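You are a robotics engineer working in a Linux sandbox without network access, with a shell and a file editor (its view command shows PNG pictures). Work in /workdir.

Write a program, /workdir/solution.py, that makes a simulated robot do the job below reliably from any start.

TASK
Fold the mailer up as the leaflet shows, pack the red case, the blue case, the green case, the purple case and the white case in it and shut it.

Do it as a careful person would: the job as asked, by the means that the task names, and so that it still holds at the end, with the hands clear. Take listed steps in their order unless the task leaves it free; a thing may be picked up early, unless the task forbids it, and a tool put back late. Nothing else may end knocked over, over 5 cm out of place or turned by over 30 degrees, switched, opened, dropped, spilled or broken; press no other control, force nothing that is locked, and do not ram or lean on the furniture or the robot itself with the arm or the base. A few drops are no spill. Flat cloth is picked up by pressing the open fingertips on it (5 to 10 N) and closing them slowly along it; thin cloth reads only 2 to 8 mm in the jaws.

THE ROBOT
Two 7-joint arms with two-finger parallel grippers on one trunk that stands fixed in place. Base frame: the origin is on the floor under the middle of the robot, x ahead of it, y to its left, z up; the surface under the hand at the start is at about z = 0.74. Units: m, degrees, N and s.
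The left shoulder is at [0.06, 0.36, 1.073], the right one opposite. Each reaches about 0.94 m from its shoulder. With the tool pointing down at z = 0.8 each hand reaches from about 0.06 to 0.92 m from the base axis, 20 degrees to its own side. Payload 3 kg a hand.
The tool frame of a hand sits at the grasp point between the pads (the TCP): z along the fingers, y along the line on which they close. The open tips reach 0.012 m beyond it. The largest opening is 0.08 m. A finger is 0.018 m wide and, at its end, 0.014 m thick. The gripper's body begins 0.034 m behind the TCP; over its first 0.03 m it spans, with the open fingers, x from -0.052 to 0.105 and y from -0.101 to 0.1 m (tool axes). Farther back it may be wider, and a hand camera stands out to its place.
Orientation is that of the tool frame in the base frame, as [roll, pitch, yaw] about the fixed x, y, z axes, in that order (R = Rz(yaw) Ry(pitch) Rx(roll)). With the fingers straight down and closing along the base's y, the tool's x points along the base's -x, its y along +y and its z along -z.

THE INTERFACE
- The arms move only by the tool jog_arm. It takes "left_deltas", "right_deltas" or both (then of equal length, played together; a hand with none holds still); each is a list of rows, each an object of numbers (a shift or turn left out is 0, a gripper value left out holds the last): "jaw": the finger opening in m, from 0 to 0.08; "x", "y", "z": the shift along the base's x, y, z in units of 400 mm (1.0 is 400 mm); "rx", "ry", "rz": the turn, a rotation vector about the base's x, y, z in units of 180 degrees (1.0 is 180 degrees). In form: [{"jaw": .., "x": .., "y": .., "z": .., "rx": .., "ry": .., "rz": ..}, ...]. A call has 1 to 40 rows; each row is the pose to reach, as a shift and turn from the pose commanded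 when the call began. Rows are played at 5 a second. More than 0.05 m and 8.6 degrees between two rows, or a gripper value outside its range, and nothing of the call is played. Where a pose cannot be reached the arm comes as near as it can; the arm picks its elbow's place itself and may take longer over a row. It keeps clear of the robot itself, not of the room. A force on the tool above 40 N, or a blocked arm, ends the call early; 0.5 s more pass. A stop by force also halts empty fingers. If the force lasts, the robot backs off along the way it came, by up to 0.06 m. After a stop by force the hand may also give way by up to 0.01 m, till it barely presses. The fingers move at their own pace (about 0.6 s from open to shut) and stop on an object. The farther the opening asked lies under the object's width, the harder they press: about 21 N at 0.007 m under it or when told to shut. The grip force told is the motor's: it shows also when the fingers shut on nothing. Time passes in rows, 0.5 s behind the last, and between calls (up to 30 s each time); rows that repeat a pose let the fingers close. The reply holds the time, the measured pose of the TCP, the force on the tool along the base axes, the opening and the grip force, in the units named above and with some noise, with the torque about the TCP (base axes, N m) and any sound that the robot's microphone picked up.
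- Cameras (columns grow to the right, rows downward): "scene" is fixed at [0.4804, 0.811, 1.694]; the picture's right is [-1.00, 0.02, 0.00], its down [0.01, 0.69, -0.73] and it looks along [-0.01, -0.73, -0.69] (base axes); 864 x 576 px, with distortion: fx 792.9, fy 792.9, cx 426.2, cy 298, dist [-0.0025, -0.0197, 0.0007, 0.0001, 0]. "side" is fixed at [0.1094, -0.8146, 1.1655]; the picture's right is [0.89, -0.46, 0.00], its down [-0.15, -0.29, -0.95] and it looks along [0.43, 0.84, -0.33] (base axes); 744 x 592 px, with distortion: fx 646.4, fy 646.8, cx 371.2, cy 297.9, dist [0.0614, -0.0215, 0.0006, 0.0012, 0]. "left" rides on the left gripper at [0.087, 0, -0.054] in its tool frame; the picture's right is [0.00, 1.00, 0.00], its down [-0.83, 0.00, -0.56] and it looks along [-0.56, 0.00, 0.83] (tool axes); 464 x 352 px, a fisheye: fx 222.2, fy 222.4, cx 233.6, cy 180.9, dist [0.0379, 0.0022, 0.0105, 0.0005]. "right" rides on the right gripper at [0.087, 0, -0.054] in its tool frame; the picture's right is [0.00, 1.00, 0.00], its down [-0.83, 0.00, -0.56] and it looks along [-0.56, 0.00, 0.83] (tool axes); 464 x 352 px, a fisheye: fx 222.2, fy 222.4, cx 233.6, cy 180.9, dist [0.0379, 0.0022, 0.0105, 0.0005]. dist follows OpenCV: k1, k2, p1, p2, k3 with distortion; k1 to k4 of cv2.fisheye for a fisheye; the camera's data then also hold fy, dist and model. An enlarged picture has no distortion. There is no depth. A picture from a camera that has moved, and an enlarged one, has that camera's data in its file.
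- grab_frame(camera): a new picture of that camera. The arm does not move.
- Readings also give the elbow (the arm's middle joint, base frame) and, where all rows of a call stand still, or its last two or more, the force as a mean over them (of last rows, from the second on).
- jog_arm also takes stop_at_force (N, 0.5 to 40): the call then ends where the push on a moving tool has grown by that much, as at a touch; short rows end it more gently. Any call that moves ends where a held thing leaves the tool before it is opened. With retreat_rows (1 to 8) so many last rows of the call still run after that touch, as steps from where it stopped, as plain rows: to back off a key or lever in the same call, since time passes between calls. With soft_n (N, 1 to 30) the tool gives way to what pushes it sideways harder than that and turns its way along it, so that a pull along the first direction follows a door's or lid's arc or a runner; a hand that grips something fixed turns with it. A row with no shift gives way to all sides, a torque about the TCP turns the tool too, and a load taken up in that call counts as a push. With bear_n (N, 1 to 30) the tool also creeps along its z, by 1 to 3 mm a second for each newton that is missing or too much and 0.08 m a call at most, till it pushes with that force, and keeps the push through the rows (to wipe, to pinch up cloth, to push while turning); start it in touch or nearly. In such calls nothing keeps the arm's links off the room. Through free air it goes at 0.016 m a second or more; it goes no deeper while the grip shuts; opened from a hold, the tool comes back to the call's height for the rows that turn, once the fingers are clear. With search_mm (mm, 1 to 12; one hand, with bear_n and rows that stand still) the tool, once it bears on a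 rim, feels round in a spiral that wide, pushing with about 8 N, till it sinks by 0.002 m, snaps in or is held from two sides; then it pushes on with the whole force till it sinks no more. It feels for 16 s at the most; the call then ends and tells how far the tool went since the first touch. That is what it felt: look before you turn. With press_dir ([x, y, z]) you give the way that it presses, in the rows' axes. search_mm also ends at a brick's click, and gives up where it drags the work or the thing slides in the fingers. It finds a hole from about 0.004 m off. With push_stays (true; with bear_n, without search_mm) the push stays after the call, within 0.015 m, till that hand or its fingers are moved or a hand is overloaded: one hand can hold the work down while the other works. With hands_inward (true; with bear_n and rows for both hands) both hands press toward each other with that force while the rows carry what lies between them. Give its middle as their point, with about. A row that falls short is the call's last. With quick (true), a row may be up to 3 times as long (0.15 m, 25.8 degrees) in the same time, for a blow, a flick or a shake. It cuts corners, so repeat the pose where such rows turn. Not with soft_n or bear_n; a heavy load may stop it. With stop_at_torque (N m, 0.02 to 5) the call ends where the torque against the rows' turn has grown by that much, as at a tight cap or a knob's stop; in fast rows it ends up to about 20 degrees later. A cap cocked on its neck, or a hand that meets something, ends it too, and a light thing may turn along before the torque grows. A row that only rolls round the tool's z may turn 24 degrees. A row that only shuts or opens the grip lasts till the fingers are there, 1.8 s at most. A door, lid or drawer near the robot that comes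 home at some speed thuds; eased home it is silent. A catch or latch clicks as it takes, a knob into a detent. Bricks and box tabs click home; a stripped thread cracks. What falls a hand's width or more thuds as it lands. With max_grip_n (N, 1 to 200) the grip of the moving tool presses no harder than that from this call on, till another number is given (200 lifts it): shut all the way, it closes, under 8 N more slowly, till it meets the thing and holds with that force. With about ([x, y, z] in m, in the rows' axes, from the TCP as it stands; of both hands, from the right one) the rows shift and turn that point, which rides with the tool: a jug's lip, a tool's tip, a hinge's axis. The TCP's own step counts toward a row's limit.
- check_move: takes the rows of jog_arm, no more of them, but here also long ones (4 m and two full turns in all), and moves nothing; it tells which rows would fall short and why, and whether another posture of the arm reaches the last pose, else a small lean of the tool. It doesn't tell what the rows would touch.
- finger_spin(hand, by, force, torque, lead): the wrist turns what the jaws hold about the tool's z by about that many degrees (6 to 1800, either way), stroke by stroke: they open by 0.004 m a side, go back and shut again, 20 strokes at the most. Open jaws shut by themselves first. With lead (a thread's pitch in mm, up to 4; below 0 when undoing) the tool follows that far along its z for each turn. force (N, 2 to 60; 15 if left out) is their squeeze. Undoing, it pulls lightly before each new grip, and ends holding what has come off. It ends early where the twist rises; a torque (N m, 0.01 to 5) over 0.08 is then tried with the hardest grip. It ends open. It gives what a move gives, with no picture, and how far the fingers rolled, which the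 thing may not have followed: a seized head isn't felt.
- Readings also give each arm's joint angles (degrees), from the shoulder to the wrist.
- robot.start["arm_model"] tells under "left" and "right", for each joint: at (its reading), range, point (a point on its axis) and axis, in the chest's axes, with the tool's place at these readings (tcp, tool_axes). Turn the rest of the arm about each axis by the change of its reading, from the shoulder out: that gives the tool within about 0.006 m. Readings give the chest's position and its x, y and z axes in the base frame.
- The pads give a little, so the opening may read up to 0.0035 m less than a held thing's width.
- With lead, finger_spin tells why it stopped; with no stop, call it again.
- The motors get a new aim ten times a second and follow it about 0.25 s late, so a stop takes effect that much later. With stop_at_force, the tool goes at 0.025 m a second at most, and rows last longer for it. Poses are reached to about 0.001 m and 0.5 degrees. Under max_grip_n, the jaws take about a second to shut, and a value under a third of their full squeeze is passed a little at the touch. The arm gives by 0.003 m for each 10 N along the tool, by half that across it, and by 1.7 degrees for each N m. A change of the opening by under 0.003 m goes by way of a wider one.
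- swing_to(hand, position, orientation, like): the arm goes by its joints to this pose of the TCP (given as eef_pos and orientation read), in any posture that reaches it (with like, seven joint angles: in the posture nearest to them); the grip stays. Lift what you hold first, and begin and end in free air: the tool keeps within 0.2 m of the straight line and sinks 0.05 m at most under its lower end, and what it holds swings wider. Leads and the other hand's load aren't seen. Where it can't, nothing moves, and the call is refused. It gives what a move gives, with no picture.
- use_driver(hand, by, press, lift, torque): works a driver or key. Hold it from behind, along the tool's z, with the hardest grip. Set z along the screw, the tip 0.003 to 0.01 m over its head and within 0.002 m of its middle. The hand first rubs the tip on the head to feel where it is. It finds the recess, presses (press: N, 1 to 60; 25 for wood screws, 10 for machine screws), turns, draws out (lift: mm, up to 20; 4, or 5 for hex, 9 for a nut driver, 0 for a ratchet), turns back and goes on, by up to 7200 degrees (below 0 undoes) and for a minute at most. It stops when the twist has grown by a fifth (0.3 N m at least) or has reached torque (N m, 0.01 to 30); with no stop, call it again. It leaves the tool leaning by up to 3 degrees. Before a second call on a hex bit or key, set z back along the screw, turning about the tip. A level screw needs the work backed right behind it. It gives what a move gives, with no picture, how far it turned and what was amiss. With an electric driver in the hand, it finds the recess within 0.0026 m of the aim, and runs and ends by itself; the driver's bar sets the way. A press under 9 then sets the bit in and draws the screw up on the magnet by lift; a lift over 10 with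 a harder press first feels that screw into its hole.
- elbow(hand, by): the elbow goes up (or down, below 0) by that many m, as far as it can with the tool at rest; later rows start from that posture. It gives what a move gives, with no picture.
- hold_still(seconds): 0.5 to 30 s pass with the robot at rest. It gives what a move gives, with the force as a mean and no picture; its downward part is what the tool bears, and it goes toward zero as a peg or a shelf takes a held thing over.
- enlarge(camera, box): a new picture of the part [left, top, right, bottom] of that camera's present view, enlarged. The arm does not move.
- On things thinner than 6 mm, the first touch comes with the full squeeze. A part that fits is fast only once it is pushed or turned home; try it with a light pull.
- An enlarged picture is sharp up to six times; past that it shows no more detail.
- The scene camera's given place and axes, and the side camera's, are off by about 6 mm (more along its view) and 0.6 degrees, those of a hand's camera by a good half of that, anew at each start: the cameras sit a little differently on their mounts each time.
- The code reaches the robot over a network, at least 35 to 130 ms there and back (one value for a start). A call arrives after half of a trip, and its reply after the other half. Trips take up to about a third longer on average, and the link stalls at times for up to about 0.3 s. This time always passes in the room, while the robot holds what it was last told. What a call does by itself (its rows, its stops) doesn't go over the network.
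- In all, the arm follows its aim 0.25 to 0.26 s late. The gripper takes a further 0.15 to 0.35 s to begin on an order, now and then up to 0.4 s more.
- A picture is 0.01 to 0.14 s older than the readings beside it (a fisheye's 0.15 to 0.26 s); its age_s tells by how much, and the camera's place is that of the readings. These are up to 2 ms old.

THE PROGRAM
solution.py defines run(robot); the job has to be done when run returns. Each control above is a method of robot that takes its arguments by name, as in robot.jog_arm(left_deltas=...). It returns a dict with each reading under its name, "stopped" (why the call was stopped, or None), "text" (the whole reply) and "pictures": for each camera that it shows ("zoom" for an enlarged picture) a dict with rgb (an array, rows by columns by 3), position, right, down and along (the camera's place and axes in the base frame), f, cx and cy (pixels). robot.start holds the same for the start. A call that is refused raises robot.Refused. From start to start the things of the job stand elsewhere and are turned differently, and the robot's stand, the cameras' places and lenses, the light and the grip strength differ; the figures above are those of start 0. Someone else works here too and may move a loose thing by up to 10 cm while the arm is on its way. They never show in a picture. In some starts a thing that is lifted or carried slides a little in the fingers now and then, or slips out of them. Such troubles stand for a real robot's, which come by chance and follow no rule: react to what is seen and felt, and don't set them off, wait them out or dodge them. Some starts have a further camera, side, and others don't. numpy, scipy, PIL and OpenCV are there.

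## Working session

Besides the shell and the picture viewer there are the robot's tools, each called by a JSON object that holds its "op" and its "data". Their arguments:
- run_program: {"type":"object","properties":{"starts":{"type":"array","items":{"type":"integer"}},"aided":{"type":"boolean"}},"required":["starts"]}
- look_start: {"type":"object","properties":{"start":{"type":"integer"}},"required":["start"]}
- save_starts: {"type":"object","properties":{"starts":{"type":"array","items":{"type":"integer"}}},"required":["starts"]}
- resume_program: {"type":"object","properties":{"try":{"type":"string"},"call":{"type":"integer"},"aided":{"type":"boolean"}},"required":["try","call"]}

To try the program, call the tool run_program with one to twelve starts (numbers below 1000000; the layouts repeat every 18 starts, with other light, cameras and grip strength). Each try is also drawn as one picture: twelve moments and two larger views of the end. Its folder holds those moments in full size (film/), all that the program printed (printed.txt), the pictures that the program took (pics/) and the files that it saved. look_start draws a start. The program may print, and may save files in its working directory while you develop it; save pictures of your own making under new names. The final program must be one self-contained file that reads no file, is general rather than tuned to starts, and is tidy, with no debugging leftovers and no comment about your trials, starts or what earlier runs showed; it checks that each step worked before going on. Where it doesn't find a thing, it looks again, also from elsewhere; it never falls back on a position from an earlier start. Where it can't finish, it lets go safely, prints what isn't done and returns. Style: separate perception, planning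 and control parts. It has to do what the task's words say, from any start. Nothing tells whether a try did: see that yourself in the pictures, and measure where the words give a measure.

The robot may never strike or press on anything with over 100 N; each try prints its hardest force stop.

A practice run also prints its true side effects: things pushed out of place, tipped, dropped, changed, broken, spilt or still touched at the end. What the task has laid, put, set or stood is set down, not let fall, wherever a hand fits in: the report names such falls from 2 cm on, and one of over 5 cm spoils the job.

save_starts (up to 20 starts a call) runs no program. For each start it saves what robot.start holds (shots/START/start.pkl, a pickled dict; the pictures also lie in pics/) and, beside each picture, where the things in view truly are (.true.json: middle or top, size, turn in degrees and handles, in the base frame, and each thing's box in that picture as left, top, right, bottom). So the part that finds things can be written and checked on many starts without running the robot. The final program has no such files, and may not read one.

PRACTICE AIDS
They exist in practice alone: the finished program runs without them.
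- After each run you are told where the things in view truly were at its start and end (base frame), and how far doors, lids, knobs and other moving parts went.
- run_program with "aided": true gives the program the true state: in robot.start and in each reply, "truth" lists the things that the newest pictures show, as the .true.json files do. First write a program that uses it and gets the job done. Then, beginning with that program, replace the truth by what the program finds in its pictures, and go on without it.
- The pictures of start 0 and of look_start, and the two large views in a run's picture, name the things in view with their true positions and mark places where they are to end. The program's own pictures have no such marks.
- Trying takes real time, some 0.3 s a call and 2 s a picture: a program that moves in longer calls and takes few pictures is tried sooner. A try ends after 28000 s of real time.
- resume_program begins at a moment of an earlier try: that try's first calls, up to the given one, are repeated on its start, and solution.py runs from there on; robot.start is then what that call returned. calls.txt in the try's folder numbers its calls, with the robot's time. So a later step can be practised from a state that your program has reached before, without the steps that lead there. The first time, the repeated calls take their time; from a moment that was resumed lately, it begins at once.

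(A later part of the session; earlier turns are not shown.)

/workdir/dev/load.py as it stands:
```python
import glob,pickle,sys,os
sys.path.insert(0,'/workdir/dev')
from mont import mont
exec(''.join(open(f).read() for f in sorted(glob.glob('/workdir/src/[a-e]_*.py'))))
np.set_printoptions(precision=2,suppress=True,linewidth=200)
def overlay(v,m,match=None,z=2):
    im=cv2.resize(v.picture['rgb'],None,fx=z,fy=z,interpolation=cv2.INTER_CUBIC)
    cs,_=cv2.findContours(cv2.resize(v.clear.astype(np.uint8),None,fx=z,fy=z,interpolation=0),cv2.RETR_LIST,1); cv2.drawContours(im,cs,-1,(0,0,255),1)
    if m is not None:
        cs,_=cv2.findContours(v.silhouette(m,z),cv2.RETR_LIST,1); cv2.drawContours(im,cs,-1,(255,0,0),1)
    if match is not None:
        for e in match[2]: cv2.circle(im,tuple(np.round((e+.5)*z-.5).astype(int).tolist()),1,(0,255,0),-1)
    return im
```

```bash
cd /workdir && cat src/b_see.py
```

```text
# ======================================================================================================================
# Perception
# ======================================================================================================================

def sample(image, pixels, border=0.0):
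    """Values of an image at the given (column, row) places."""
    pixels = np.asarray(pixels, np.float32)
    grid = pixels.reshape(-1, pixels.shape[-2], 2)
    values = cv2.remap(image, grid, None, cv2.INTER_LINEAR, borderMode=cv2.BORDER_CONSTANT, borderValue=(border,) * 3)
    return values.reshape(pixels.shape[:-1] + image.shape[2:])


class View:
    """One picture of a hand camera, with the camera's place in the table frame."""

    def __init__(self, hand, picture, opening, mount, grey=None):
        self.hand, self.picture, self.mount = hand, picture, mount
        self.place = np.array(picture['position']) * 1000 - TABLE_Z * UP
        self.axes = np.array([picture[key] for key in ('right', 'down', 'along')]).T
        self.rgb = picture['rgb'].astype(np.float32)
        self.clear = self._clear_of_hand(opening)
        self.balance(self._commonest_grey() if grey is None else grey)

    def balance(self, grey):
        """Takes the camera's colour cast out; `grey` is the table's colour."""
        self.grey = grey
        self.colour = self.rgb / grey.astype(np.float32)
        red, green, blue = np.moveaxis(self.colour, -1, 0)
        self.light = (red + green + blue) / 3
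        self.brown = (red - blue) / (self.light + 20)
        self.card = (self.brown > 0.2) & (green > blue) & (green > 0.6 * red) & (red > green)

    def _commonest_grey(self):
        rgb = cv2.blur(self.rgb, (3, 3))[self.clear]
        tint = np.log(rgb[:, [0, 2]] + 1) - np.log(rgb[:, [1]] + 1)
        pale = (rgb.min(1) > 60) & (rgb.max(1) < 250) & (abs(tint[:, 0] - tint[:, 1]) < 0.25) & (abs(tint).max(1) < 0.2)
        red, blue = np.exp(np.median(tint[pale], 0)) if pale.any() else (1, 1)
        return vec(red, 1, blue)

    def _pixels(self, local):
        """Fisheye projection of points in the camera's axes."""
        picture = self.picture
        radius = np.hypot(local[..., 0], local[..., 1]) + 1e-9
        angle = np.arctan2(radius, local[..., 2])
        scale = angle * np.polyval([*picture['dist'][::-1], 1], np.minimum(angle, 1.5) ** 2) / radius
        return local[..., :2] * scale[..., None] * (picture['f'], picture['fy']) + (picture['cx'], picture['cy'])

    def project(self, points, mount=None):
        """Pixels of points in the table frame. The mount is the camera's shift and turn from its given place."""
        mount = self.mount if mount is None else mount
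        turn = Rotation.from_rotvec(mount[3:], degrees=True).as_matrix()
        return self._pixels(((points - self.place) @ self.axes - mount[:3]) @ turn)

    def _clear_of_hand(self, opening):
        """Pixels that show the room rather than the lens's rim, the fingers or the gripper's body."""
        rows, columns = np.indices(self.rgb.shape[:2])
        right, down = (columns - self.picture['cx']) / self.picture['f'], (rows - self.picture['cy']) / self.picture['f']
        clear = ((np.hypot(right, down) < 1.02) & (down < 0.66 - 0.24 * right ** 2)).astype(np.uint8)
        to_camera = np.array([(0, 1, 0), (-0.827, 0, -0.563), (-0.563, 0, 0.827)]).T
        share = np.linspace(0, 1, 12)[:, None, None, None]
        for s in (1, -1):
            for section in [(-2, 14), (17, 14), (-2, -10), (19, -10)], [(-2, -8), (20, -4), (0, -36), (42, -36)]:
                corners = np.array([(x, s * (opening / 2 + y), z) for x in (-12, 12) for y, z in section])
                points = (corners[:, None] * share + corners[None] * (1 - share)).reshape(-1, 3)
                pixels = self._pixels((points - (87, 0, -54)) @ to_camera)
                cv2.fillConvexPoly(clear, cv2.convexHull(pixels.astype(np.int32)), 0)
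        return ndimage.binary_erosion(clear, iterations=3)

    def shows(self, pixels):
        return sample(self.clear.astype(np.float32), pixels) > 0.99

    def silhouette(self, mailer, zoom=2):
        """Mask of the mailer as this camera would see it, `zoom` times finer than the picture."""
        mask = np.zeros(np.multiply(self.clear.shape, zoom), np.uint8)
        share = np.linspace(0, 1, 8, endpoint=False)[None, :, None]
        for lower, upper in mailer.faces().values():
            rings = [(face[:, None] * (1 - share) + np.roll(face, -1, 0)[:, None] * share).reshape(-1, 3) for face in (lower, upper)]
            lower, upper = np.round(((self.project(np.array(rings)) + 0.5) * zoom - 0.5) * 8).astype(np.int32)
            strips = np.stack([lower, np.roll(lower, -1, 0), np.roll(upper, -1, 0), upper], 1)
            for polygons in [lower], [upper], strips[::2], strips[1::2]:
                cv2.fillPoly(mask, list(polygons), 1, shift=3)
        return mask


class Grid:
    """A top view of a part of the table: rows go along x, columns along y."""

    def __init__(self, low, high, cell):
        self.low, self.cell = np.array(low, float), cell
        self.shape = tuple(np.ceil((np.array(high) - self.low) / cell).astype(int))
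        self.points = np.moveaxis(np.mgrid[:self.shape[0], :self.shape[1]], 0, -1) * cell + self.low

    def mask(self, polygons):
        mask = np.zeros(self.shape, np.uint8)
        for polygon in polygons:
            cv2.fillPoly(mask, [np.round((polygon[:, :2] - self.low)[:, ::-1] / self.cell * 8).astype(np.int32)], 1, shift=3)
        return mask.astype(bool)

    def value(self, image, points):
        return ndimage.map_coordinates(image, np.moveaxis((points - self.low) / self.cell, -1, 0), order=1, mode='nearest')


def search_mailer(views, guess, turns):
    """Rough search of the whole table for the card's shape, trying the guess turned by each of `turns`."""
    grid = Grid((150, -600), (1100, 600), 4.0)
    seen = []
    for view in views:
        pixels = view.project(at_height(grid.points, CARD))
        seen.append((view, pixels, (sample(view.card.astype(np.float32), pixels) - 0.5) * view.shows(pixels)))
    best = -np.inf, guess
    for turn in turns:
        trial = guess.moved(guess.pose + (0, 0, turn))
        score = 0
        for view, pixels, evidence in seen:
            if trial.folds:
                shape = sample(view.silhouette(trial, 1), pixels).astype(np.float32)
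            else:
                shape = grid.mask([faces[0] for faces in trial.faces().values()]).astype(np.float32)
            template = 2 * shape - cv2.dilate(shape, np.ones((13, 13)))
            score = score + np.fft.irfft2(np.fft.rfft2(evidence) * np.conj(np.fft.rfft2(template)), grid.shape)
        peak = np.unravel_index(np.argmax(score), grid.shape)
        if score[peak] > best[0]:
            shift = wrap(np.array(peak), np.array(grid.shape)) * grid.cell
            best = score[peak], trial.moved(trial.pose + (*shift, 0))
    return best[1]


class Rims:
    """Points along the edges of both faces of all panels."""

    def __init__(self):
        self.parts = {}
        for name, panel in PANELS.items():
            points, directions = panel.rim()
            self.parts[name] = np.concatenate([[at_height(points + step * directions, z) for step in (0, 1)] for z in (0, CARD)], 1)
        self.owner = np.concatenate([[name] * part.shape[1] for name, part in self.parts.items()])

    def of(self, mailer):
        """The points in the table frame, and as many again 1 mm farther along their edges."""
        frames = mailer.frames()
        return np.concatenate([part @ frames[name][0].T + frames[name][1] for name, part in self.parts.items()], 1)


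RIMS = Rims()


def match_edges(view, mailer, reach):
    """Pairs the points on the mailer's expected outline with the card's edge in the picture, up to `reach` pixels off.

    Returns the points' numbers, the outline's normals, the edge's pixels, and how many points should have shown."""
    pixels, ahead = view.project(RIMS.of(mailer))
    along = (ahead - pixels) / (np.linalg.norm(ahead - pixels, axis=1, keepdims=True) + 1e-9)
    normals = along[:, ::-1] * (1, -1)
    mask = view.silhouette(mailer)

    def covered(offsets):
        return sample(mask, (pixels[:, None] + normals[:, None] * np.array(offsets)[:, None] + 0.5) * 2 - 0.5) > 0

    normals[covered([1.0])[:, 0]] *= -1
    inner, outer = covered([-0.8, -2.5]), covered([0.9, 2, 3.5, 5])
    offsets = np.arange(-reach - 2, reach + 2.1, 0.5)
    lines = pixels[:, None] + normals[:, None] * offsets[:, None]
    usable = np.flatnonzero(inner.all(1) & ~outer.any(1) & view.shows(lines[:, abs(offsets) < 4]).all(1))
    if not len(usable):
        return usable, normals[usable], pixels[usable], 0
    lines, normals = lines[usable], normals[usable]
    brown = sum(sample(view.brown, lines + along[usable, None] * k) for k in (-1, 0, 1)) / 3
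    drop = -ndimage.gaussian_filter1d(brown, 1.5, axis=1, order=1)
    inside, outside = np.roll(brown, 4, 1), np.roll(brown, -4, 1)
    good = (inside > 0.2) & (inside < 0.95) & (abs(outside) < 0.2) & (abs(offsets) <= reach) & view.shows(lines)
    merit = np.where(good, drop * (1 - 0.5 * (offsets / reach) ** 2), 0)
    rows, peak = np.arange(len(usable)), np.clip(merit.argmax(1), 1, len(offsets) - 2)
    before, top, after = (drop[rows, peak + k] for k in (-1, 0, 1))
    fine = np.clip((after - before) / (2 * np.maximum(2 * top - before - after, 1e-6)), -1, 1)
    edges = lines[rows, peak] + normals * fine[:, None] * 0.5
    found = merit[rows, peak] > 0.015
    return usable[found], normals[found], edges[found], len(usable)


@dataclass
class Fit:
    mailer: Mailer
    mounts: dict
    matched: float          # share of the expected outline that was found in its place
    spread: np.ndarray      # standard deviations of x, y and yaw


def fit_mailer(views, guess, loose=None, calibrate=False, reaches=(12, 8, 5, 3, 3)):
    """Fits the mailer's outline to the pictures. `loose` tells for each uncertain fold how far off it may be.

    With `calibrate`, the cameras' mounts are fitted too."""
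    loose = loose or {}
    hands = sorted({view.hand for view in views}) if calibrate else []
    mounts = {view.hand: view.mount for view in views}
    prior = np.concatenate([guess.pose, [guess.folds.get(name, 0) for name in loose], np.zeros(6 * len(hands)), [-0.3]])
    leeway = np.concatenate([[30, 30, 15], list(loose.values()), *[[3.5, 3.5, 4, 0.35, 0.35, 0.35]] * len(hands), [0.1]])

    def unpack(x):
        fitted = x[3 + len(loose):-1].reshape(-1, 6)
        return guess.moved(x[:3], dict(zip(loose, x[3:]))), {**mounts, **dict(zip(hands, fitted))}

    def misfit(x, matches):
        mailer, mount = unpack(x)
        points = RIMS.of(mailer)[0]
        return np.concatenate([((view.project(points[index], mount[view.hand]) - edges) * normals).sum(1) + x[-1]
                               for view, (index, normals, edges, _) in zip(views, matches)])

    x = prior.copy()
    for reach in reaches:
        mailer, mount = unpack(x)
        for view in views:
            view.mount = mount[view.hand]
        matches = [match_edges(view, mailer, reach) for view in views]
        errors = misfit(x, matches)
        slopes = np.stack([(misfit(x + 0.01 * step, matches) - errors) / 0.01 for step in np.eye(len(x))], 1)
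        step = np.zeros(len(x))
        for width in np.geomspace(reach, reach / 4, 5):
            weights = 0.3 / (1 + ((errors + slopes @ step) / width) ** 2) ** 2
            normal = slopes.T * weights @ slopes + np.diag(leeway ** -2.0)
            step = -np.linalg.solve(normal, slopes.T * weights @ errors + (x - prior) / leeway ** 2)
        x = x + step
    expected = sum(match[3] for match in matches)
    errors = misfit(x, matches)
    return Fit(*unpack(x), (abs(errors) < 1.5).sum() / max(expected, 30), np.sqrt(np.diag(np.linalg.inv(normal))[:3]))


def best_fold(views, mailer, name):
    """The mailer with that fold at the angle whose outline covers the card best; in doubt it stays as it is."""
    def score(angle):
        trial = mailer.moved(folds={name: angle})
        covered = sum(((view.card - 0.5) * view.clear * view.silhouette(trial, 1)).sum() for view in views)
        return covered - 0.5 * abs(angle - mailer.folds.get(name, 0))

    return mailer.moved(folds={name: max([mailer.folds.get(name, 0), *range(0, 121, 8)], key=score)})


def refit_mailer(views, guess, unsure=()):
    """Fits a mailer that may have been shifted, and whose `unsure` folds may be at any angle."""
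    loose = {**{name: 3 for name, angle in guess.folds.items() if angle}, **dict.fromkeys(unsure, 8)}
    fits = []
    for start in lambda: guess, lambda: search_mailer(views, guess, range(-30, 31, 6)):
        fit = fit_mailer(views, start(), loose)
        if unsure:
            mailer = guess.moved(fit.mailer.pose)
            for name in unsure:
                mailer = best_fold(views, mailer, name)
            fit = fit_mailer(views, mailer, loose, reaches=(6, 4, 3))
        fits.append(fit)
        if fit.matched > 0.75:
            break
    return max(fits, key=lambda fit: fit.matched)


@dataclass
class Case:
    name: str
    pose: np.ndarray        # x, y and the yaw of one of its sides
    merit: float = 0.0

    def outline(self):
        half = CASE_WIDTH / 2
        return placed(rectangle(-half, half, -half, half), self.pose)


def has_tint(colour, name):
    """Pixels of the named case's hue."""
    red, green, blue = np.moveaxis(colour + 4, -1, 0)
    if name == 'red':
        return (red > 1.7 * green) & (red > 1.5 * blue) & (blue > 0.75 * green)
    if name == 'blue':
        return (blue > 1.4 * green) & (blue > 1.45 * red) & (green > 0.85 * red)
    if name == 'green':
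        return (green > 1.4 * red) & (green > 1.15 * blue)
    if name == 'purple':
        return (blue > 1.35 * green) & (red > 1.18 * green) & (blue > red)
    return (np.ptp(colour, axis=-1) < 0.22 * green) & (green > 45)


class TopView:
    """A picture redrawn from above at the height of the cases' tops."""

    def __init__(self, view, grid, top):
        pixels = view.project(at_height(grid.points, top))
        self.grid, self.colour, self.shown = grid, sample(view.colour, pixels), view.shows(pixels)
        rays = at_height(grid.points, top) - view.place
        self.grain = (rays ** 2).sum(-1) / abs(rays[..., 2]) / view.picture['f']

    def ring_score(self, name):
        """How well each cell matches the gold ring in the middle of the named case's top."""
        red, green, blue = np.moveaxis(self.colour, -1, 0)
        gold = np.ascontiguousarray({'white': red - blue, 'green': red}.get(name, green))
        half, span = round(11 / self.grid.cell), round(28 / self.grid.cell) | 1
        radius = np.hypot(*np.mgrid[-half:half + 1, -half:half + 1]) * self.grid.cell
        blur = 0.5 + 0.8 * min(self.grain[self.shown].mean(), 1.8) if self.shown.any() else 1
        template = np.exp(-0.5 * ((radius - 5.6) / blur) ** 2).astype(np.float32)
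        match = np.pad(cv2.matchTemplate(gold, template, cv2.TM_CCOEFF_NORMED), half)
        tinted = cv2.blur((has_tint(self.colour, name) & self.shown).astype(np.float32), (span, span))
        return np.clip(match, 0, 1) * np.clip(2.5 * tinted - 0.4, 0, 1) * self.shown

    def square(self, centre):
        """The yaw of a case's top round a centre, and how clearly its sides show (0 to 1)."""
        yaws = np.arange(-45, 45)
        side = np.stack(np.meshgrid(np.arange(14, 22.1, 0.5), np.arange(-13, 14), indexing='ij'), -1)
        points = np.array([[placed(side, (*centre, yaw + quarter)) for quarter in (0, 90, 180, 270)] for yaw in yaws])
        profile = sample(np.log(self.colour + 10), (points - self.grid.low)[..., ::-1] / self.grid.cell).mean(3)
        steps = np.linalg.norm(profile[:, :, 3:] - profile[:, :, :-3], axis=-1).max(2)
        strength = ndimage.gaussian_filter1d(np.sqrt(steps).sum(1), 2, mode='wrap')
        return yaws[strength.argmax()], min(1.0, 4 * (1 - strength.min() / (strength.max() + 1e-9)))


def measure_case(view, name, place, top):
    """The case near a place in one picture, and the picture's grain there in mm."""
    above = TopView(view, Grid(place - 36, place + 36, 0.5), top)
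    score = above.ring_score(name) * (np.linalg.norm(above.grid.points - place, axis=-1) < 10)
    centre = above.grid.points[np.unravel_index(score.argmax(), score.shape)] if score.any() else place
    yaw, clearness = above.square(centre)
    return Case(name, vec(*centre, yaw), score.max() * clearness), above.grain.mean()


def find_cases(views, names, centre, reach, top=CASE_HEIGHT):
    """Those of the named cases that show within reach of a place."""
    grid = Grid(centre - reach - 20, centre + reach + 20, 1.25)
    tops = [TopView(view, grid, top) for view in views]
    found = {}
    for name in names:
        votes = sum(ndimage.maximum_filter(above.ring_score(name), 3) ** 4 for above in tops)
        votes = ndimage.gaussian_filter(votes, 1)
        peaks = (votes == ndimage.maximum_filter(votes, 25)) & (votes > 0.03)
        best = 0.0
        for place in grid.points[peaks][np.argsort(-votes[peaks])[:3]]:
            sightings = [pair for pair in (measure_case(view, name, place, top) for view in views) if pair[0].merit > 0.58]
            trust = sum(case.merit ** 2 for case, _ in sightings)
            if trust > best:
                best, found[name] = trust, max(sightings, key=lambda pair: pair[0].merit ** 2 / pair[1])[0]
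    return found


@dataclass
class Table:
    grid: Grid
    free: np.ndarray        # cells of bare table, or under the mailer or a case
    edge: np.ndarray        # a point of the near edge, and the bearing from there into the table

    def depth(self, points):
        """How far points lie behind the near edge."""
        return (points - self.edge[:2]) @ heading(self.edge[2])


def map_table(views, mailer, cases):
    """Finds the bare table as the smooth grey region round the mailer, and its near edge."""
    grid = Grid((200, -600), (1100, 600), 3.0)
    blank = grid.mask([faces[0] for faces in mailer.faces().values()])
    away = ndimage.distance_transform_edt(~blank) * grid.cell
    seeds = (away > 9) & (away < 40) & (grid.points[..., 0] > mailer.pose[0])
    free = np.zeros(grid.shape, bool)
    for view in views:
        shade = np.log(cv2.GaussianBlur(view.colour, (0, 0), 0.8) + 10)
        slope = np.hypot(*np.gradient(shade.mean(2)))
        labels, count = ndimage.label(ndimage.binary_opening((slope < 0.035) & (np.ptp(shade, axis=2) < 0.17) & view.clear))
        pixels = view.project(at_height(grid.points, 0))
        regions = ndimage.map_coordinates(labels, np.moveaxis(pixels[..., ::-1], -1, 0), order=0)
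        seeded = np.bincount(regions[seeds], minlength=count + 1) > 40
        free |= seeded[regions] & (regions > 0)

    columns = np.flatnonzero(free.sum(0) > 5)
    if not len(columns):
        return None
    nearest = grid.points[free[:, columns].argmax(0), columns]

    def support(angle):
        depths = nearest @ heading(angle)
        votes = (abs(depths[:, None] - depths) < 4).sum(1) - (depths < depths[:, None] - 15).sum(1)
        return votes.max(), -abs(angle), depths[votes.argmax()], angle

    votes, _, depth, angle = max(support(angle) for angle in np.arange(-12, 12.1, 0.5))
    if votes < 30:
        return None
    table = Table(grid, free, vec(*heading(angle) * (depth - 6), angle))
    loose = blank | grid.mask([case.outline() for case in cases])
    free |= ndimage.distance_transform_edt(~loose) * grid.cell < 8
    table.free = ndimage.binary_closing(free, iterations=5) & (table.depth(grid.points) > 0)
    return table
```

```bash
cd /workdir && ls runs | tail -70 | tr '\n' ' '; ls dev; ./lg 056_start4 4; cat dev/vw.py
```

```text
002_start7 003_start4 004_start4 005_start4 006_start4 007_start4 008_start4 009_start4 010_start4 011_start4 012_start4 013_start4 014_start4 015_start4 016_start4 017_start4 018_start4 019_start4 020_start4 021_start4 022_start4 023_start4 024_start4 025_start4 026_start4 027_start4 028_start4 029_start4 030_start4 031_start4 032_start4 033_start4 034_start4 035_start4 036_start4 037_start4 038_start4 039_start4 040_start4 041_start4 042_start4 043_start4 044_start4 045_start4 046_start4 047_start4 048_start4 049_start4 050_start4 051_start4 052_start4 053_start0 053_start13 053_start15 053_start2 053_start3 053_start7 054_start4 055_start0 055_start3 055_start4 055_start7 056_start13 056_start3 056_start4 debug.py
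e1.py
e10.py
e11.py
e12.py
e13.py
e14.py
e15.py
e16.py
e17.py
e18.py
e19.py
e2.py
e20.py
e21.py
e22.py
e23.py
e24.py
e25.py
e26.py
e27.py
e28.py
e29.py
e3.py
e30.py
e31.py
e32.py
e4.py
e5.py
e6.py
e7.py
e8.py
e9.py
g1.py
g2.py
lay.py
lib.py
load.py
mont.py
rect.py
steps.py
t1.py
t2.py
t3.py
t4.py
t5.py
vw.py
== 056_start4
#### 4 folding and latching the front wall (call 91, 233 s)
93 239s lower<touch |r -50,85.6,17.6 F-1,-0,0 j79.7 | 
94 241s touch<pin |r -50,85.7,15.3 F0,-0,-0 j79.7 |  touch
95 242s pin<pin_card |r -50,86.1,15.1 F-6,-6,24 j79.7 | 
97 249s lower<curl_front |l -1,-152.2,1.7 F0,-0,-0 j37.1 |r F30 | 
98 253s curl_front<fold_front |l -0,-144.0,1.9 F1,1,-0 j37.1 |r F29 |  touch
99 255s curl_front<fold_front |l 1,-140.0,14.1 F3,-10,1 j36.9 |r F27 | fw=6 wt=4 iw=3 M1.1,3.1,-90 t0
100 263s curl_front<fold_front |l -1,-59.0,55.0 F-1,-2,1 j37.1 |r F28 | fw=15 wt=114 iw=8
101 273s wait<curl_front |l F2 |r F29 | 
102 277s curl_front<fold_front |l 0,-144.9,110.8 F-0,1,0 j36.9 |r F27 | fw=5 wt=67 iw=1
104 283s lower<hook_front |l 62,-142.9,55.0 F-0,1,0 j29.0 |r F30 | 
105 289s hook_front<fold_front |l 62,-46.5,55.3 F5,7,17 j27.5 |r F29 | fw=-0 wt=115 iw=7
106 290s fold_front |l F8 |r -169,59.0,161.4 F1,0,0 j79.7 | wt=125 M1.1,-5.9,-90 t1
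107 292s press_inner_wall<fold_front |l 62,-43.4,55.5 F0,-0,3 j32.2 | fw=6
108 294s press_inner_wall<fold_front |l 60,-39.6,48.8 F-2,-1,7 j32.3 | wt=130 s-=92
109 296s press_inner_wall<fold_front |l 60,-38.2,46.0 F-1,-0,11 j32.3 | 
110 298s press_inner_wall<fold_front |l 60,-38.9,45.2 F2,-1,19 j31.5 | fw=4 M2.1,-3.9,-90 t0
111 300s press_inner_wall<fold_front |l 61,-44.5,54.0 F1,0,3 j31.5 | s-=87 M4.1,-4.9,-90 t0
112 302s press_inner_wall<fold_front |l 61,-41.2,48.7 F-2,-0,7 j31.6 | s-=90
113 303s press_inner_wall<fold_front |l 60,-39.0,44.4 F-1,-1,11 j31.6 | wt=132 s-=92
114 305s press_inner_wall<fold_front |l 60,-38.8,43.8 F-1,-3,20 j31.7 | 
115 307s press_inner_wall<fold_front |l 62,-44.5,54.1 F0,0,3 j31.6 | wt=128 s-=87 M7.1,-3.9,-90 t0
116 309s press_inner_wall<fold_front |l 61,-41.1,47.9 F-1,0,5 j31.5 | wt=131 s-=89
117 310s press_inner_wall<fold_front |l 60,-39.1,43.7 F-1,0,8 j31.7 | wt=133 s-=92
118 312s press_inner_wall<fold_front |l 60,-38.8,42.5 F-1,1,14 j31.4 | fw=1
119 314s press_inner_wall<fold_front |l 62,-45.2,53.7 F1,-0,3 j31.5 | fw=5 wt=129 s-=87 M10.1,-4.9,-90 t0
120 316s press_inner_wall<fold_front |l 62,-40.8,47.2 F-0,-0,4 j31.5 | wt=133 fe-=86
121 318s press_inner_wall<fold_front |l 60,-39.3,42.9 F-2,0,7 j31.5 | fw=2 wt=135 s-=91
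122 319s press_inner_wall<fold_front |l 60,-38.8,41.3 F-3,2,10 j31.4 | wt=137 fe+=88
123 321s press_inner_wall<fold_front |l 60,-38.7,40.8 F-2,1,18 j31.4 | 
124 324s press_inner_wall<fold_front |l 62,-43.8,53.7 F0,-0,2 j31.5 | fw=6 wt=130 s-=87 M13.1,-4.9,-90 t0
125 325s press_inner_wall<fold_front |l 62,-41.5,46.9 F1,-0,3 j31.5 | fw=4 wt=134
126 327s press_inner_wall<fold_front |l 61,-39.6,42.4 F-1,0,7 j31.5 | wt=136
127 328s press_inner_wall<fold_front |l 60,-39.3,40.6 F-3,2,9 j31.3 | wt=139 s-=92 fe-=89
128 330s press_inner_wall<fold_front |l 60,-38.7,39.3 F0,1,17 j31.3 | fw=2
  PRINT Looking again: the inner wall would not go down
  FIT 2v matched 0.96 cpu 1.6 err [ 0.6 -0.2 -0.5] fw=19/2 wt=-3/140 iw=84/6
from load import *
def views(run):
    d=glob.glob('/workdir/runs/'+run+'*')[0]; return pickle.load(open(d+'/views.pkl','rb'))
def mk(e): return View(e['hand'],e['pic'],e['opening'],e['mount'],e['grey'])
TN={'front wall':'front wall','wall top':'wall top','inner wall':'inner wall','back wall':'back wall','lid':'lid','flap':'lid flap'}
for _s,_w in ((1,'right'),(-1,'left')):
    TN.update({f'side{_s:+}':_w+' side',f'front ear{_s:+}':_w+' front ear',f'back ear{_s:+}':_w+' back ear',f'wing{_s:+}':_w+' lid wing'})
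def true(e):
    T=e['T']; m=T['mailer']; return Mailer(vec(*np.array(m['centre'][:2])*1000,m['yaw']),{k:T['mailer '+v]['now'] for k,v in TN.items() if 'mailer '+v in T})
if __name__=='__main__':
    V=views(sys.argv[1]); ns=[int(x) for x in sys.argv[2:]]
    if not ns: print([(e['n'],e['hand'][0]) for e in V])
    else: mont([e['pic']['rgb'] for e in V if e['n'] in ns],2 if len(ns)<5 else 3,'../v/m.png',1.5 if len(ns)<3 else 1.2 if len(ns)<5 else 1)
```

```bash
cd /workdir && cat dev/steps.py | head -150; for r in 024 025 027 031 035; do echo == $r; ls runs/${r}_start4; done
```

```text
HAND={1:'right',-1:'left'}
def slab(s,lean=0,roll=0): return tool(0 if s>0 else 180,lean,roll)
def wdir(b,v): return [float(x) for x in b.M@np.array(v,float)]
def fl(b,h,z=110):
    p,R=b.at(h); b.sync(h); b.go(**{h:((p[0],p[1],z),R)}); b.sync(h)
def pin(b,s,x,y,lean=6,n=28,R=None):
    h=HAND[s]; R=slab(s,lean) if R is None else R
    z=15+9.2*np.sin(np.radians(lean))
    b.go(**{h:[((x,y,90),R,0),((x,y,z+8),R),((x,y,z+2.5),R)]})
    b.go(**{h:((x,y,8),R)},step=1,stop_at_force=2)
    b.hold(h,n,press_dir=[0,0,-1]); b.st('pin',[h])
def lower(b,h,p,R,jaw=0):
    p=np.array(p,float)
    b.go(**{h:[(p+(0,0,70),R,jaw),(p+(0,0,20),R),(p+(0,0,15),R)]})
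    b.go(**{h:(p+(0,0,9),R)},step=.6,stop_at_force=2)
def pry(b,h,inw,L,top=50,n=13):
    inw=np.array(inw,float); p,R=b.cur(h); p=p+(0,0,.3); up=np.array([0,0,1.]); d=8
    for k in range(5):
        p=p+inw*d
        b.go(**{h:[(p,R)]*3},step=1.2)
        f=-b.force(h)@inw
        if f>n-2: break
        d=min((n-f)/2.5,4)
    b.st(' push',[h]); c=b.at(h)[0]; pre=(p-c)@inw; log(' pre',pre)
    W=[]
    for t in list(np.arange(1,10,1))+list(np.arange(10,top+.1,2.5)):
        a=np.radians(t); r=L-pre*(1-.4*t/top)
        W.append((p+inw*(L-pre-r*np.cos(a))+up*r*np.sin(a),R))
    b.go(**{h:W}); b.st(' rise',[h])
    return p-inw*pre
def tipfor(th,H=96.5,L=37.5,over=9,r=28,w=9.2):
    a=np.radians(th); u=np.array([np.cos(a),np.sin(a)]); n=np.array([np.sin(a),-np.cos(a)])
    if th<=90:
        C=np.array([H,1.4])+L*u+1.4*n; E=C-(0,over); E[1]=max(E[1],1)
    else: E=np.array([H,1.4])+r*u+1.4*n
    return np.array([E[0]+w,0,E[1]+12.2])
def side(b,s,dwell=15):
    h=HAND[s]; R=slab(s); m=np.array([s,1,1])
    lower(b,h,(s*148,0,0),R); pin(b,-s,-s*45,0)
    c=pry(b,h,(-s,0,0),37.5); dx=np.array([c[0]*s-143.2,0,0]); log('dx',dx)
    b.go(**{h:[((s*148,0,34),R)]},step=8); b.st(' free',[h])
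    b.go(**{h:[((tipfor(15)+dx+(4,0,1))*m,R)]+[((tipfor(t)+dx-(1.5,0,0))*m,R) for t in np.arange(20,132,5)]+[((tipfor(135)+dx-(1,0,.5))*m,R)]*3}); b.st(' over',[h])
    b.still(dwell)
    b.go(**{h:[((tipfor(t)+dx+(2,0,0))*m,R) for t in np.arange(130,60,-10)]+[((s*135,0,45),R),((s*135,0,90),R)]}); b.st(' side',[h])
def earpt(th,r=36,z=27):
    a=np.radians(th); u=np.array([-np.sin(a),-np.cos(a)]); n=np.array([np.cos(a),-np.sin(a)])
    c=np.array([9.2*np.clip(n[0]*3,-1,1),14.7*np.clip(n[1]*3,-1,1)])
    k=np.array([9.2*np.sign(n[0]),14.7*np.sign(n[1])])
    q=np.array([99,-53.5])+r*u+1.4*n+c+n*((k-c)@n)
    return np.array([q[0],q[1],z])
def ear(b,s,f,top=150,dwell=4):
    h=HAND[s]; R=slab(s); m=np.array([s,-f,1]); r=30
    def pt(t): return (earpt(t,r,41)+(3,0,0))*m
    p=pt(0)+(12*s,0,0)
    b.go(**{h:[(p+(0,0,50),R,0),(p,R)]+[(pt(t),R) for t in np.arange(0,top+1,7.5)]+[(pt(top),R)]*3}); b.st(' earover',[h])
    b.still(dwell)
    b.go(**{h:[(pt(t),R) for t in np.arange(top,70,-15)]+[(pt(70)+(0,0,50),R)]}); b.st(' ear',[h])
def pin2(b,h,p,R,jaw=0,n=28):
    x,y=p; z=15
    b.go(**{h:[((x,y,100),R,jaw),((x,y,z+8),R),((x,y,z+2.5),R)]})
    b.go(**{h:((x,y,8),R)},step=.8,stop_at_force=2)
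    b.hold(h,n,press_dir=[0,0,-1]); b.st('pin',[h])
class Edge:
    """poses of a hand whose two fingertips' front faces work on an edge; u = advance along inw from E, z = tip height"""
    def __init__(s,E,inw,J,cam_in=False,first=1):
        s.E=np.array([E[0],E[1],0.]); s.n=np.array([inw[0],inw[1],0.]); s.t=np.cross([0,0,1.],s.n)*first; s.J=J; s.S=J+26
        az=np.degrees(np.arctan2(s.n[1],s.n[0])); s.R0=tool(az if cam_in else az+180); s.first=first
    def pose(s,uA,zA,uB=None,zB=None,lean=0):
        uB=uA if uB is None else uB; zB=zA if zB is None else zB
        up=np.array([0,0,1.]); side=np.cross(up,s.n)
        Q=rot('z',-s.first*np.degrees(np.arcsin((uA-uB)/s.S)))@rot(s.n,s.first*np.degrees(np.arcsin((zA-zB)/s.S)))@rot(side,-lean)
        mid=s.E+s.n*(uA+uB)/2+up*(zA+zB)/2
        return (mid+Q@(-9.2*s.n+12.2*up),Q@s.R0,s.J)
def gait(b,h,e,L,n=9,lift=10,lead=4):
    p,R,J=e.pose(-5,0,-5-lead,0); lower(b,h,p*(1,1,0),R,J); z0=b.cur(h)[0][2]-12.2; b.st('low',[h])
    u=-5; d=7
    for k in range(5):
        u+=d; b.go(**{h:[e.pose(u,.3,u-lead,.3)]*3},step=1.2)
        f=-b.force(h)@e.n
        if f>n-1.5: break
        d=min((n-f)/2.2,4)
    b.st(' push u=%.1f'%u,[h]); pre=(b.cur(h)[0]-b.at(h)[0])@e.n
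    adv=lambda z: L-np.sqrt(L*L-z*z)
    b.go(**{h:[e.pose(u+adv(z),z,u+adv(z)-lead,.8) for z in np.arange(1,lift+.1,1)]}); b.st(' lifted',[h])
    u1=u+adv(lift)
    b.go(**{h:[e.pose(u1,lift,u1+k,.8) for k in np.arange(-lead,.1,1)]+[e.pose(u1-k,lift,u1,.8) for k in np.arange(1,lead+.1,1)]}); b.st(' swapped',[h])
    b.go(**{h:[e.pose(u1-lead,z,u1,.8) for z in np.linspace(lift,.8,4)]+[e.pose(u1-k,.8,u1,.8) for k in (2,0)]}); b.st(' both',[h])
    return u,pre
def dvec(a): return np.array([-np.cos(np.radians(a)),np.sin(np.radians(a))])
def nvec(a): return np.array([-np.sin(np.radians(a)),-np.cos(np.radians(a))])
def chain(fw,wt,iw,r): 
    ps=fw+wt+iw
    return np.array([-56.5,1.4])+36.8*dvec(fw)+7.2*dvec(fw+wt)+r*dvec(ps)+1.4*nvec(ps)
def curl(b,h,e,u0,states,ov=11):
    def P(fw,wt):
        iw=min(14,wt); ps=fw+wt+iw; F=min(9,200/(42*np.sin(np.radians(wt+iw)))); f=F*-dvec(fw)
        c=chain(fw,wt,iw,35)-(0,ov) if ps<90 else chain(fw,wt,iw,35-ov)
        c=c+f/(1.3,2.5)
        return e.pose(c[0]+135.5+u0,c[1],lean=np.clip((ps-80)*.4,0,22))
    for a,c in zip(states,states[1:]):
        b.go(**{h:[P(*s) for s in np.linspace(a,c,6)[1:]]}); b.st(' curl %s'%(c,),[h])
def fold(b,h,H,out,L,R,top=135,push=13,dwell=15,rise=50,jaw=0):
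    H=np.array([H[0],H[1],0.]); out=np.array([out[0],out[1],0.]); up=np.array([0,0,1.])
    lower(b,h,H+out*(L+14),R,jaw)
    c=pry(b,h,-out,L,rise,push); du=(c-H)@out-9.2-L; log('du %.1f'%du)
    def tip(t,d=0):
        q=tipfor(t,0,L,9,L-9); return (H+out*(q[0]+du+d)+up*q[2],R)
    p=b.cur(h)[0]
    b.go(**{h:[(H+out*(L+14+du)+up*(p[2]-4),R)]},step=8); b.st(' free',[h])
    b.go(**{h:[tip(15,4.5)]+[tip(t,-1.5) for t in np.arange(20,91,5)]}); b.st(' 90',[h])
    for t in range(105,top+1,15):
        b.go(**{h:[tip(t-10,-1.5),tip(t-5,-1.5),tip(t,-1.5)]}); b.st(' %d'%t,[h])
        if np.linalg.norm(b.force(h))>18: break
    b.still(dwell)
    b.go(**{h:[tip(a,2) for a in np.arange(t-5,60,-10)]+[(H+out*(L+2)+up*50,R),(H+out*(L+2)+up*100,R)]}); b.st(' folded',[h])
UP=np.array([0,0,1.])
class Blade:
    """(u,z) of the working tip edge -> hand pose; u outward from the hinge H"""
    def __init__(s,H,out,R,pad=False):
        s.H=np.array([H[0],H[1],0.]); s.out=np.array([out[0],out[1],0.]); s.R=R; s.pad=pad; s.du=0; s.dz=0
    def pose(s,u,z,tilt=None):
        Q=rot(np.cross(UP,s.out),(2.5 if s.pad else 0) if tilt is None else tilt)
        return (s.H+s.out*(u+s.du)+UP*(z+s.dz)+Q@(s.out*(-40 if s.pad else 9.2)+12.2*UP),Q@s.R,80 if s.pad else 0)
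def touch(b,h,bl,u):
    p,R,J=bl.pose(u,0); b.go(**{h:[(p+70*UP,R,J),(p+8*UP,R),(p+2.8*UP,R)]})
    b.go(**{h:(p-3*UP,R)},step=.6,stop_at_force=2); bl.dz+=b.at(h)[0][2]-p[2]; b.st(' touch dz %.1f'%bl.dz,[h])
def stroke(b,h,bl,L,u,push,rise,z0=-.3):
    d=6
    for k in range(6):
        u-=d; b.go(**{h:[bl.pose(u,z0)]*3},step=1.5)
        f=b.force(h)@bl.out
        if f>push-2: break
        d=min((push-f)/2.2,4)
    pre=-(b.cur(h)[0]-b.at(h)[0])@bl.out; b.st(' push u %.1f pre %.1f'%(u+pre,pre),[h])
    b.go(**{h:[bl.pose(u-(L-np.sqrt(L*L-z*z))*.9,z) for z in np.arange(1,rise+.1,1)]}); b.st(' rise',[h])
    return u+pre
class Pinch:
    """one finger stands on the card d inside the hinge, the other works on the panel"""
    def __init__(s,H,out,R,L,d):
        s.H=np.array([H[0],H[1],0.]); s.out=np.array([out[0],out[1],0.]); s.R=R; s.L=L; s.d=d; s.sink=0; s.give=0; s.du=0
    def pose(s,u,z,bite=0):
        u=u+s.du
        v=np.array([u+s.d+13,z-2.8]) if z>2.8 else np.array([u+s.d,z-2.8])
        rho=np.degrees(np.arctan2(v[1],v[0])); J=np.hypot(*v)-(13 if z>2.8 else 0)
        ax=np.cross(s.out,UP); Q=rot(ax,rho)
        p=s.H+s.out*u+UP*(z-s.sink)+Q@(-s.out*J/2+12.2*UP)
        return (p,rot(ax,rho+s.give)@s.R,J-bite)
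    def at(s,th,over):
        a=np.radians(th); e=np.array([np.cos(a),np.sin(a)]); n=np.array([np.sin(a),-np.cos(a)]); C=np.array([0,1.4])+s.L*e+1.4*n; P=C
        for _ in range(4):
== 024
calls.txt
film
film.png
log.txt
pics
printed.txt
s_01.png
s_02.png
solution.py
== 025
calls.txt
film
film.png
log.txt
pics
printed.txt
s_01.png
s_02.png
s_03.png
s_04.png
s_05.png
solution.py
== 027
calls.txt
film
film.png
log.txt
pics
printed.txt
s_01.png
s_02.png
solution.py
== 031
calls.txt
film
film.png
log.txt
pics
printed.txt
s_01.png
s_02.png
s_03.png
s_04.png
solution.py
== 035
calls.txt
film
film.png
log.txt
pics
printed.txt
s_01.png
s_02.png
s_03.png
solution.py
```

View /workdir/start0/pics/000_scene.png

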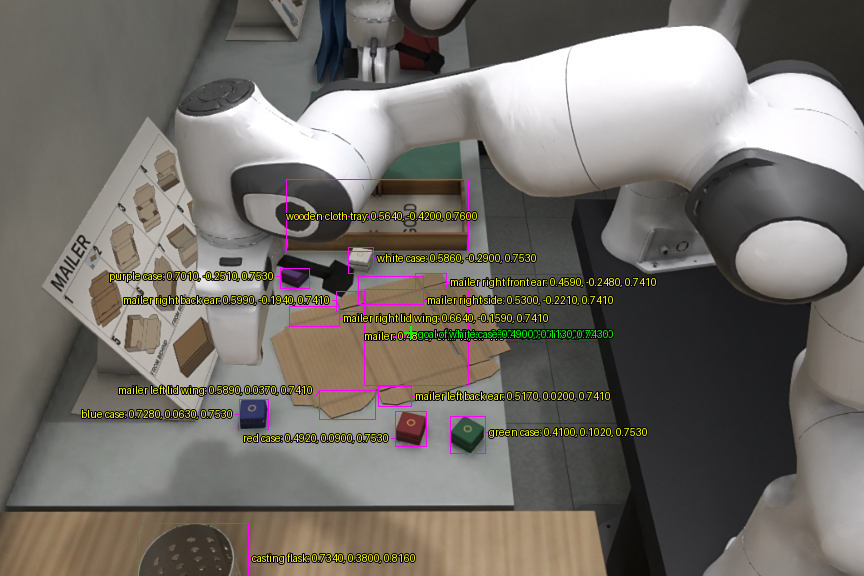

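```bash
cd /workdir && for r in 024 025 027; do echo == $r; cut -c1-170 runs/${r}_start4/log.txt | head -50; done
```

```text
== 024
start t=177 |l [-58.   -0.5  98.6] F[-0.9  0.8 -1.3] j20.0 |r [82.9 78.9 91.1] F[-0.3 -0.  -0.5] j0.1 |M[0. 0. 1.] -76.0 t0 | lbe=89 lfe=94 ls=76 rbe=86 rs=77
pin t=186 |l [-48.   85.8  14.9] F[-6.7 -5.8 25.7] j79.8 |M[1.2 0.7 1. ] -76.0 t0 | lbe=89 ls=76 rbe=86
low t=190 |r [  -0.9 -150.6   12.4] F[ 0.6 -1.3  1.3] j35.9 |M[1.5 1.7 1. ] -76.0 t0 | lbe=89 ls=76 rfe=85
 push u=6.9 t=195 |r [  -1.  -142.7   12.5] F[ 1.6 -7.9  1.3] j35.7 |M[1.7 2.7 1. ] -77.0 t0 | lbe=89 ls=76 rfe=85
 lifted t=198 |r [   0.9 -141.5   17.8] F[ 2.  -6.3  2.2] j35.5 |M[1.9 3.6 1. ] -76.0 t0 | fw=5 iw=2 lbe=89 ls=76 rfe=85 wt=3
 swapped t=201 |r [   3.  -140.9   17.7] F[ 0.6 -4.5  0.9] j36.3 |M[2.9 3.4 1. ] -76.0 t0 | fw=5 iw=2 lbe=89 ls=76 rfe=85 wt=3
 both t=202 |r [   0.5 -139.6   12.4] F[ 2.1 -9.7  3.1] j36.2 |M[2.9 3.4 1. ] -76.0 t0 | fw=5 iw=2 lbe=89 ls=76 rfe=85 wt=3
 curl (13, 14) t=204 |r [   0.4 -132.5   34. ] F[ 0.7 -9.3  0.6] j36.2 |M[3.2 4.4 1. ] -76.0 t0 | fw=14 iw=10 lbe=89 ls=76 rfe=85 wt=12
 curl (16, 35) t=206 |r [   0.5 -120.8   48.7] F[ 2.4 -8.   3.1] j36.2 |M[2.2 4.6 1. ] -76.0 t0 | fw=19 iw=14 lbe=89 lfe=94 ls=76 wt=25
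 curl (18, 55) t=207 |r [   0.3 -105.5   55.1] F[ 1.  -4.4  0.8] j36.2 |M[2.2 4.6 1. ] -76.0 t0 | fw=19 iw=13 lbe=89 lfe=94 ls=76 wt=49
 curl (20, 75) t=209 |r [ -1.  -94.8  54.5] F[-0.  -5.5  2.3] j36.2 |M[2.2 4.6 1. ] -76.0 t0 | fw=34 iw=8 lbe=89 lfe=94 rfe=85 wt=52
 curl (22, 95) t=210 |r [ -0.7 -84.3  49.1] F[ 0.  -5.7  2.4] j36.2 |M[2.2 4.6 1. ] -76.0 t0 | fw=34 iw=8 lbe=89 lfe=94 rfe=85 wt=86
 curl (40, 92) t=212 |r [ -0.9 -73.6  51.4] F[ 0.2 -4.4  2.4] j36.2 |M[2.2 4.6 1. ] -76.0 t0 | fw=48 iw=8 lbe=89 lfe=94 rfe=85 wt=89
 curl (58, 86) t=214 |r [ -0.5 -60.8  54.4] F[-1.  -2.2  3.1] j36.2 |M[3.2 4.4 1. ] -76.0 t0 | fw=66 iw=6 lbe=89 lfe=94 rfe=88 wt=83
dwelt t=224 |r [ -0.3 -60.5  54.5] F[-0.9 -2.5  2.2] j36.2 |M[3.2 4.4 1. ] -76.0 t0 | fw=67 iw=6 lbe=89 lfe=94 rfe=88 wt=82
rel t=228 |r [   0.4 -147.   110.5] F[ 0.  -0.2  0.1] j36.2 |M[3.2 4.4 1. ] -76.0 t0 | fw=37 iw=2 lbe=89 ls=76 rbe=86 wt=47
== 025
start t=228 |l [-49.5  84.6  14.9] F[-3.4  0.8 27.3] j80.1 |r [  -4.  -151.4  110.3] F[0.3 0.  0.2] j35.9 |M[0. 0. 1.] -76.0 t0 | fw=29 iw=2 lbe=89 ls=76 rbe=86 wt=54
slab t=231 |r [  62.8 -132.3   54.9] F[-0.2  0.3 -0.2] j28.1 |M[0. 0. 1.] -76.0 t0 | fw=29 iw=2 lbe=89 ls=76 rfe=86 wt=54
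push t=233 |r [ 62.1 -85.7  67.1] F[-0.9 -1.  -0.7] j27.8 |M[0. 0. 1.] -76.0 t0 | fw=53 iw=3 lbe=89 ls=76 rfe=86 wt=75
push t=235 |r [ 62.7 -66.9  58.7] F[ 0.7 -1.9  3. ] j27.8 |M[0. 0. 1.] -76.0 t0 | fw=68 iw=5 lbe=89 rfe=92 rs=77 wt=85
push t=237 |r [ 62.7 -56.2  53.5] F[ 0.5 -1.8  4.7] j27.8 |M[0. 0. 1.] -76.0 t0 | fw=81 iw=6 lbe=89 rfe=112 rs=81 wt=84
push t=239 |r [ 62.7 -49.3  50.6] F[-0.2 -2.2  5.5] j27.8 |M[0. 0. 1.] -76.0 t0 | fw=90 iw=6 lbe=89 rfe=126 rs=86 wt=83
down t=240 |r [ 62.7 -47.2  50.1] F[ 0.2 -5.  10.7] j27.5 |M[0. 0. 1.] -76.0 t0 | fw=92 iw=6 lbe=89 rfe=130 rs=88 wt=83
down t=241 |r [ 62.7 -46.6  50.2] F[ 2.5 -7.2 21.2] j27.4 |M[0. 0. 1.] -76.0 t0 | fw=92 iw=6 lbe=89 rfe=130 rs=88 wt=84
down t=243 |r [ 62.6 -45.6  50.5] F[  3.8 -12.4  33.8] j26.6 |M[0. 0. 1.] -76.0 t0 | fw=93 iw=6 lbe=89 rfe=131 rs=89 wt=84
   ! ['stopped in row 2 (right hand): the force on the tool passed its limit at 44 N (the readings are from after the stop); the commanded pose is now the measured one']
down t=244 |r [ 63.1 -43.3  51.9] F[0.2 0.7 3.8] j29.6 |M[-0.   4.1  1. ] -76.0 t0 | fw=92 iw=6 lbe=89 rfe=111 rs=87 wt=83
== 027
start t=239 |l [-49.4  84.7  14.9] F[-3.   1.2 27.3] j80.1 |r [ 62.6 -49.6  50.6] F[-0.1 -2.4  5.5] j27.7 |M[0. 0. 1.] -76.0 t0 | fw=90 iw=6 lbe=89 rfe=126 rs=86 wt=83
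[ 62.6 -61.3  36.2]
lift t=240 |r [ 62.8 -46.6  49.3] F[-0.2 -3.2  3.2] j32.1 |M[0. 0. 1.] -76.0 t0 | fw=91 iw=4 lbe=89 rfe=112 rs=85 wt=79
press t=242 |r [ 62.9 -43.5  50.1] F[ 2.8 -4.9 12.3] j31.5 |M[0. 0. 1.] -76.0 t0 | fw=92 iw=11 lbe=89 rfe=114 rs=86 wt=78
lift t=243 |r [ 62.7 -46.1  49.6] F[ 1.2 -0.6  3. ] j32.2 |M[0. 0. 1.] -76.0 t0 | fw=91 iw=5 lbe=89 rfe=103 rs=86 wt=78
press t=245 |r [ 62.4 -43.3  48. ] F[ 0.8 -2.8  9.9] j31.5 |M[0. 0. 1.] -76.0 t0 | fw=92 iw=12 lbe=89 rfe=104 rs=88 wt=82
down t=246 |r [ 62.4 -42.8  46.8] F[ 1.5 -6.3 12.8] j31.5 |M[0. 0. 1.] -76.0 t0 | fw=91 iw=14 lbe=89 rfe=103 rs=89 wt=84
down t=248 |r [ 62.1 -42.3  44.4] F[ 3.4 -7.3 19.5] j31.5 |M[0. 0. 1.] -76.0 t0 | fw=91 iw=20 lbe=89 rfe=103 rs=90 wt=84
down t=249 |r [ 62.1 -41.5  44.3] F[  3.5 -11.   28.9] j31.6 |M[0. 0. 1.] -76.0 t0 | fw=91 iw=24 lbe=89 rfe=102 rs=90 wt=83
down t=250 |r [ 61.8 -40.9  38.6] F[ 1.7 -8.7 24.9] j32.9 |M[0. 0. 1.] -76.0 t0 | fw=91 iw=44 lbe=89 rfe=102 rs=90 wt=76
down t=252 |r [ 62.1 -41.2  25.7] F[-0.2 -1.5  6. ] j32.5 |M[0. 0. 1.] -76.0 t0 | fw=91 iw=40 lbe=89 rfe=94 rs=90 wt=97
```

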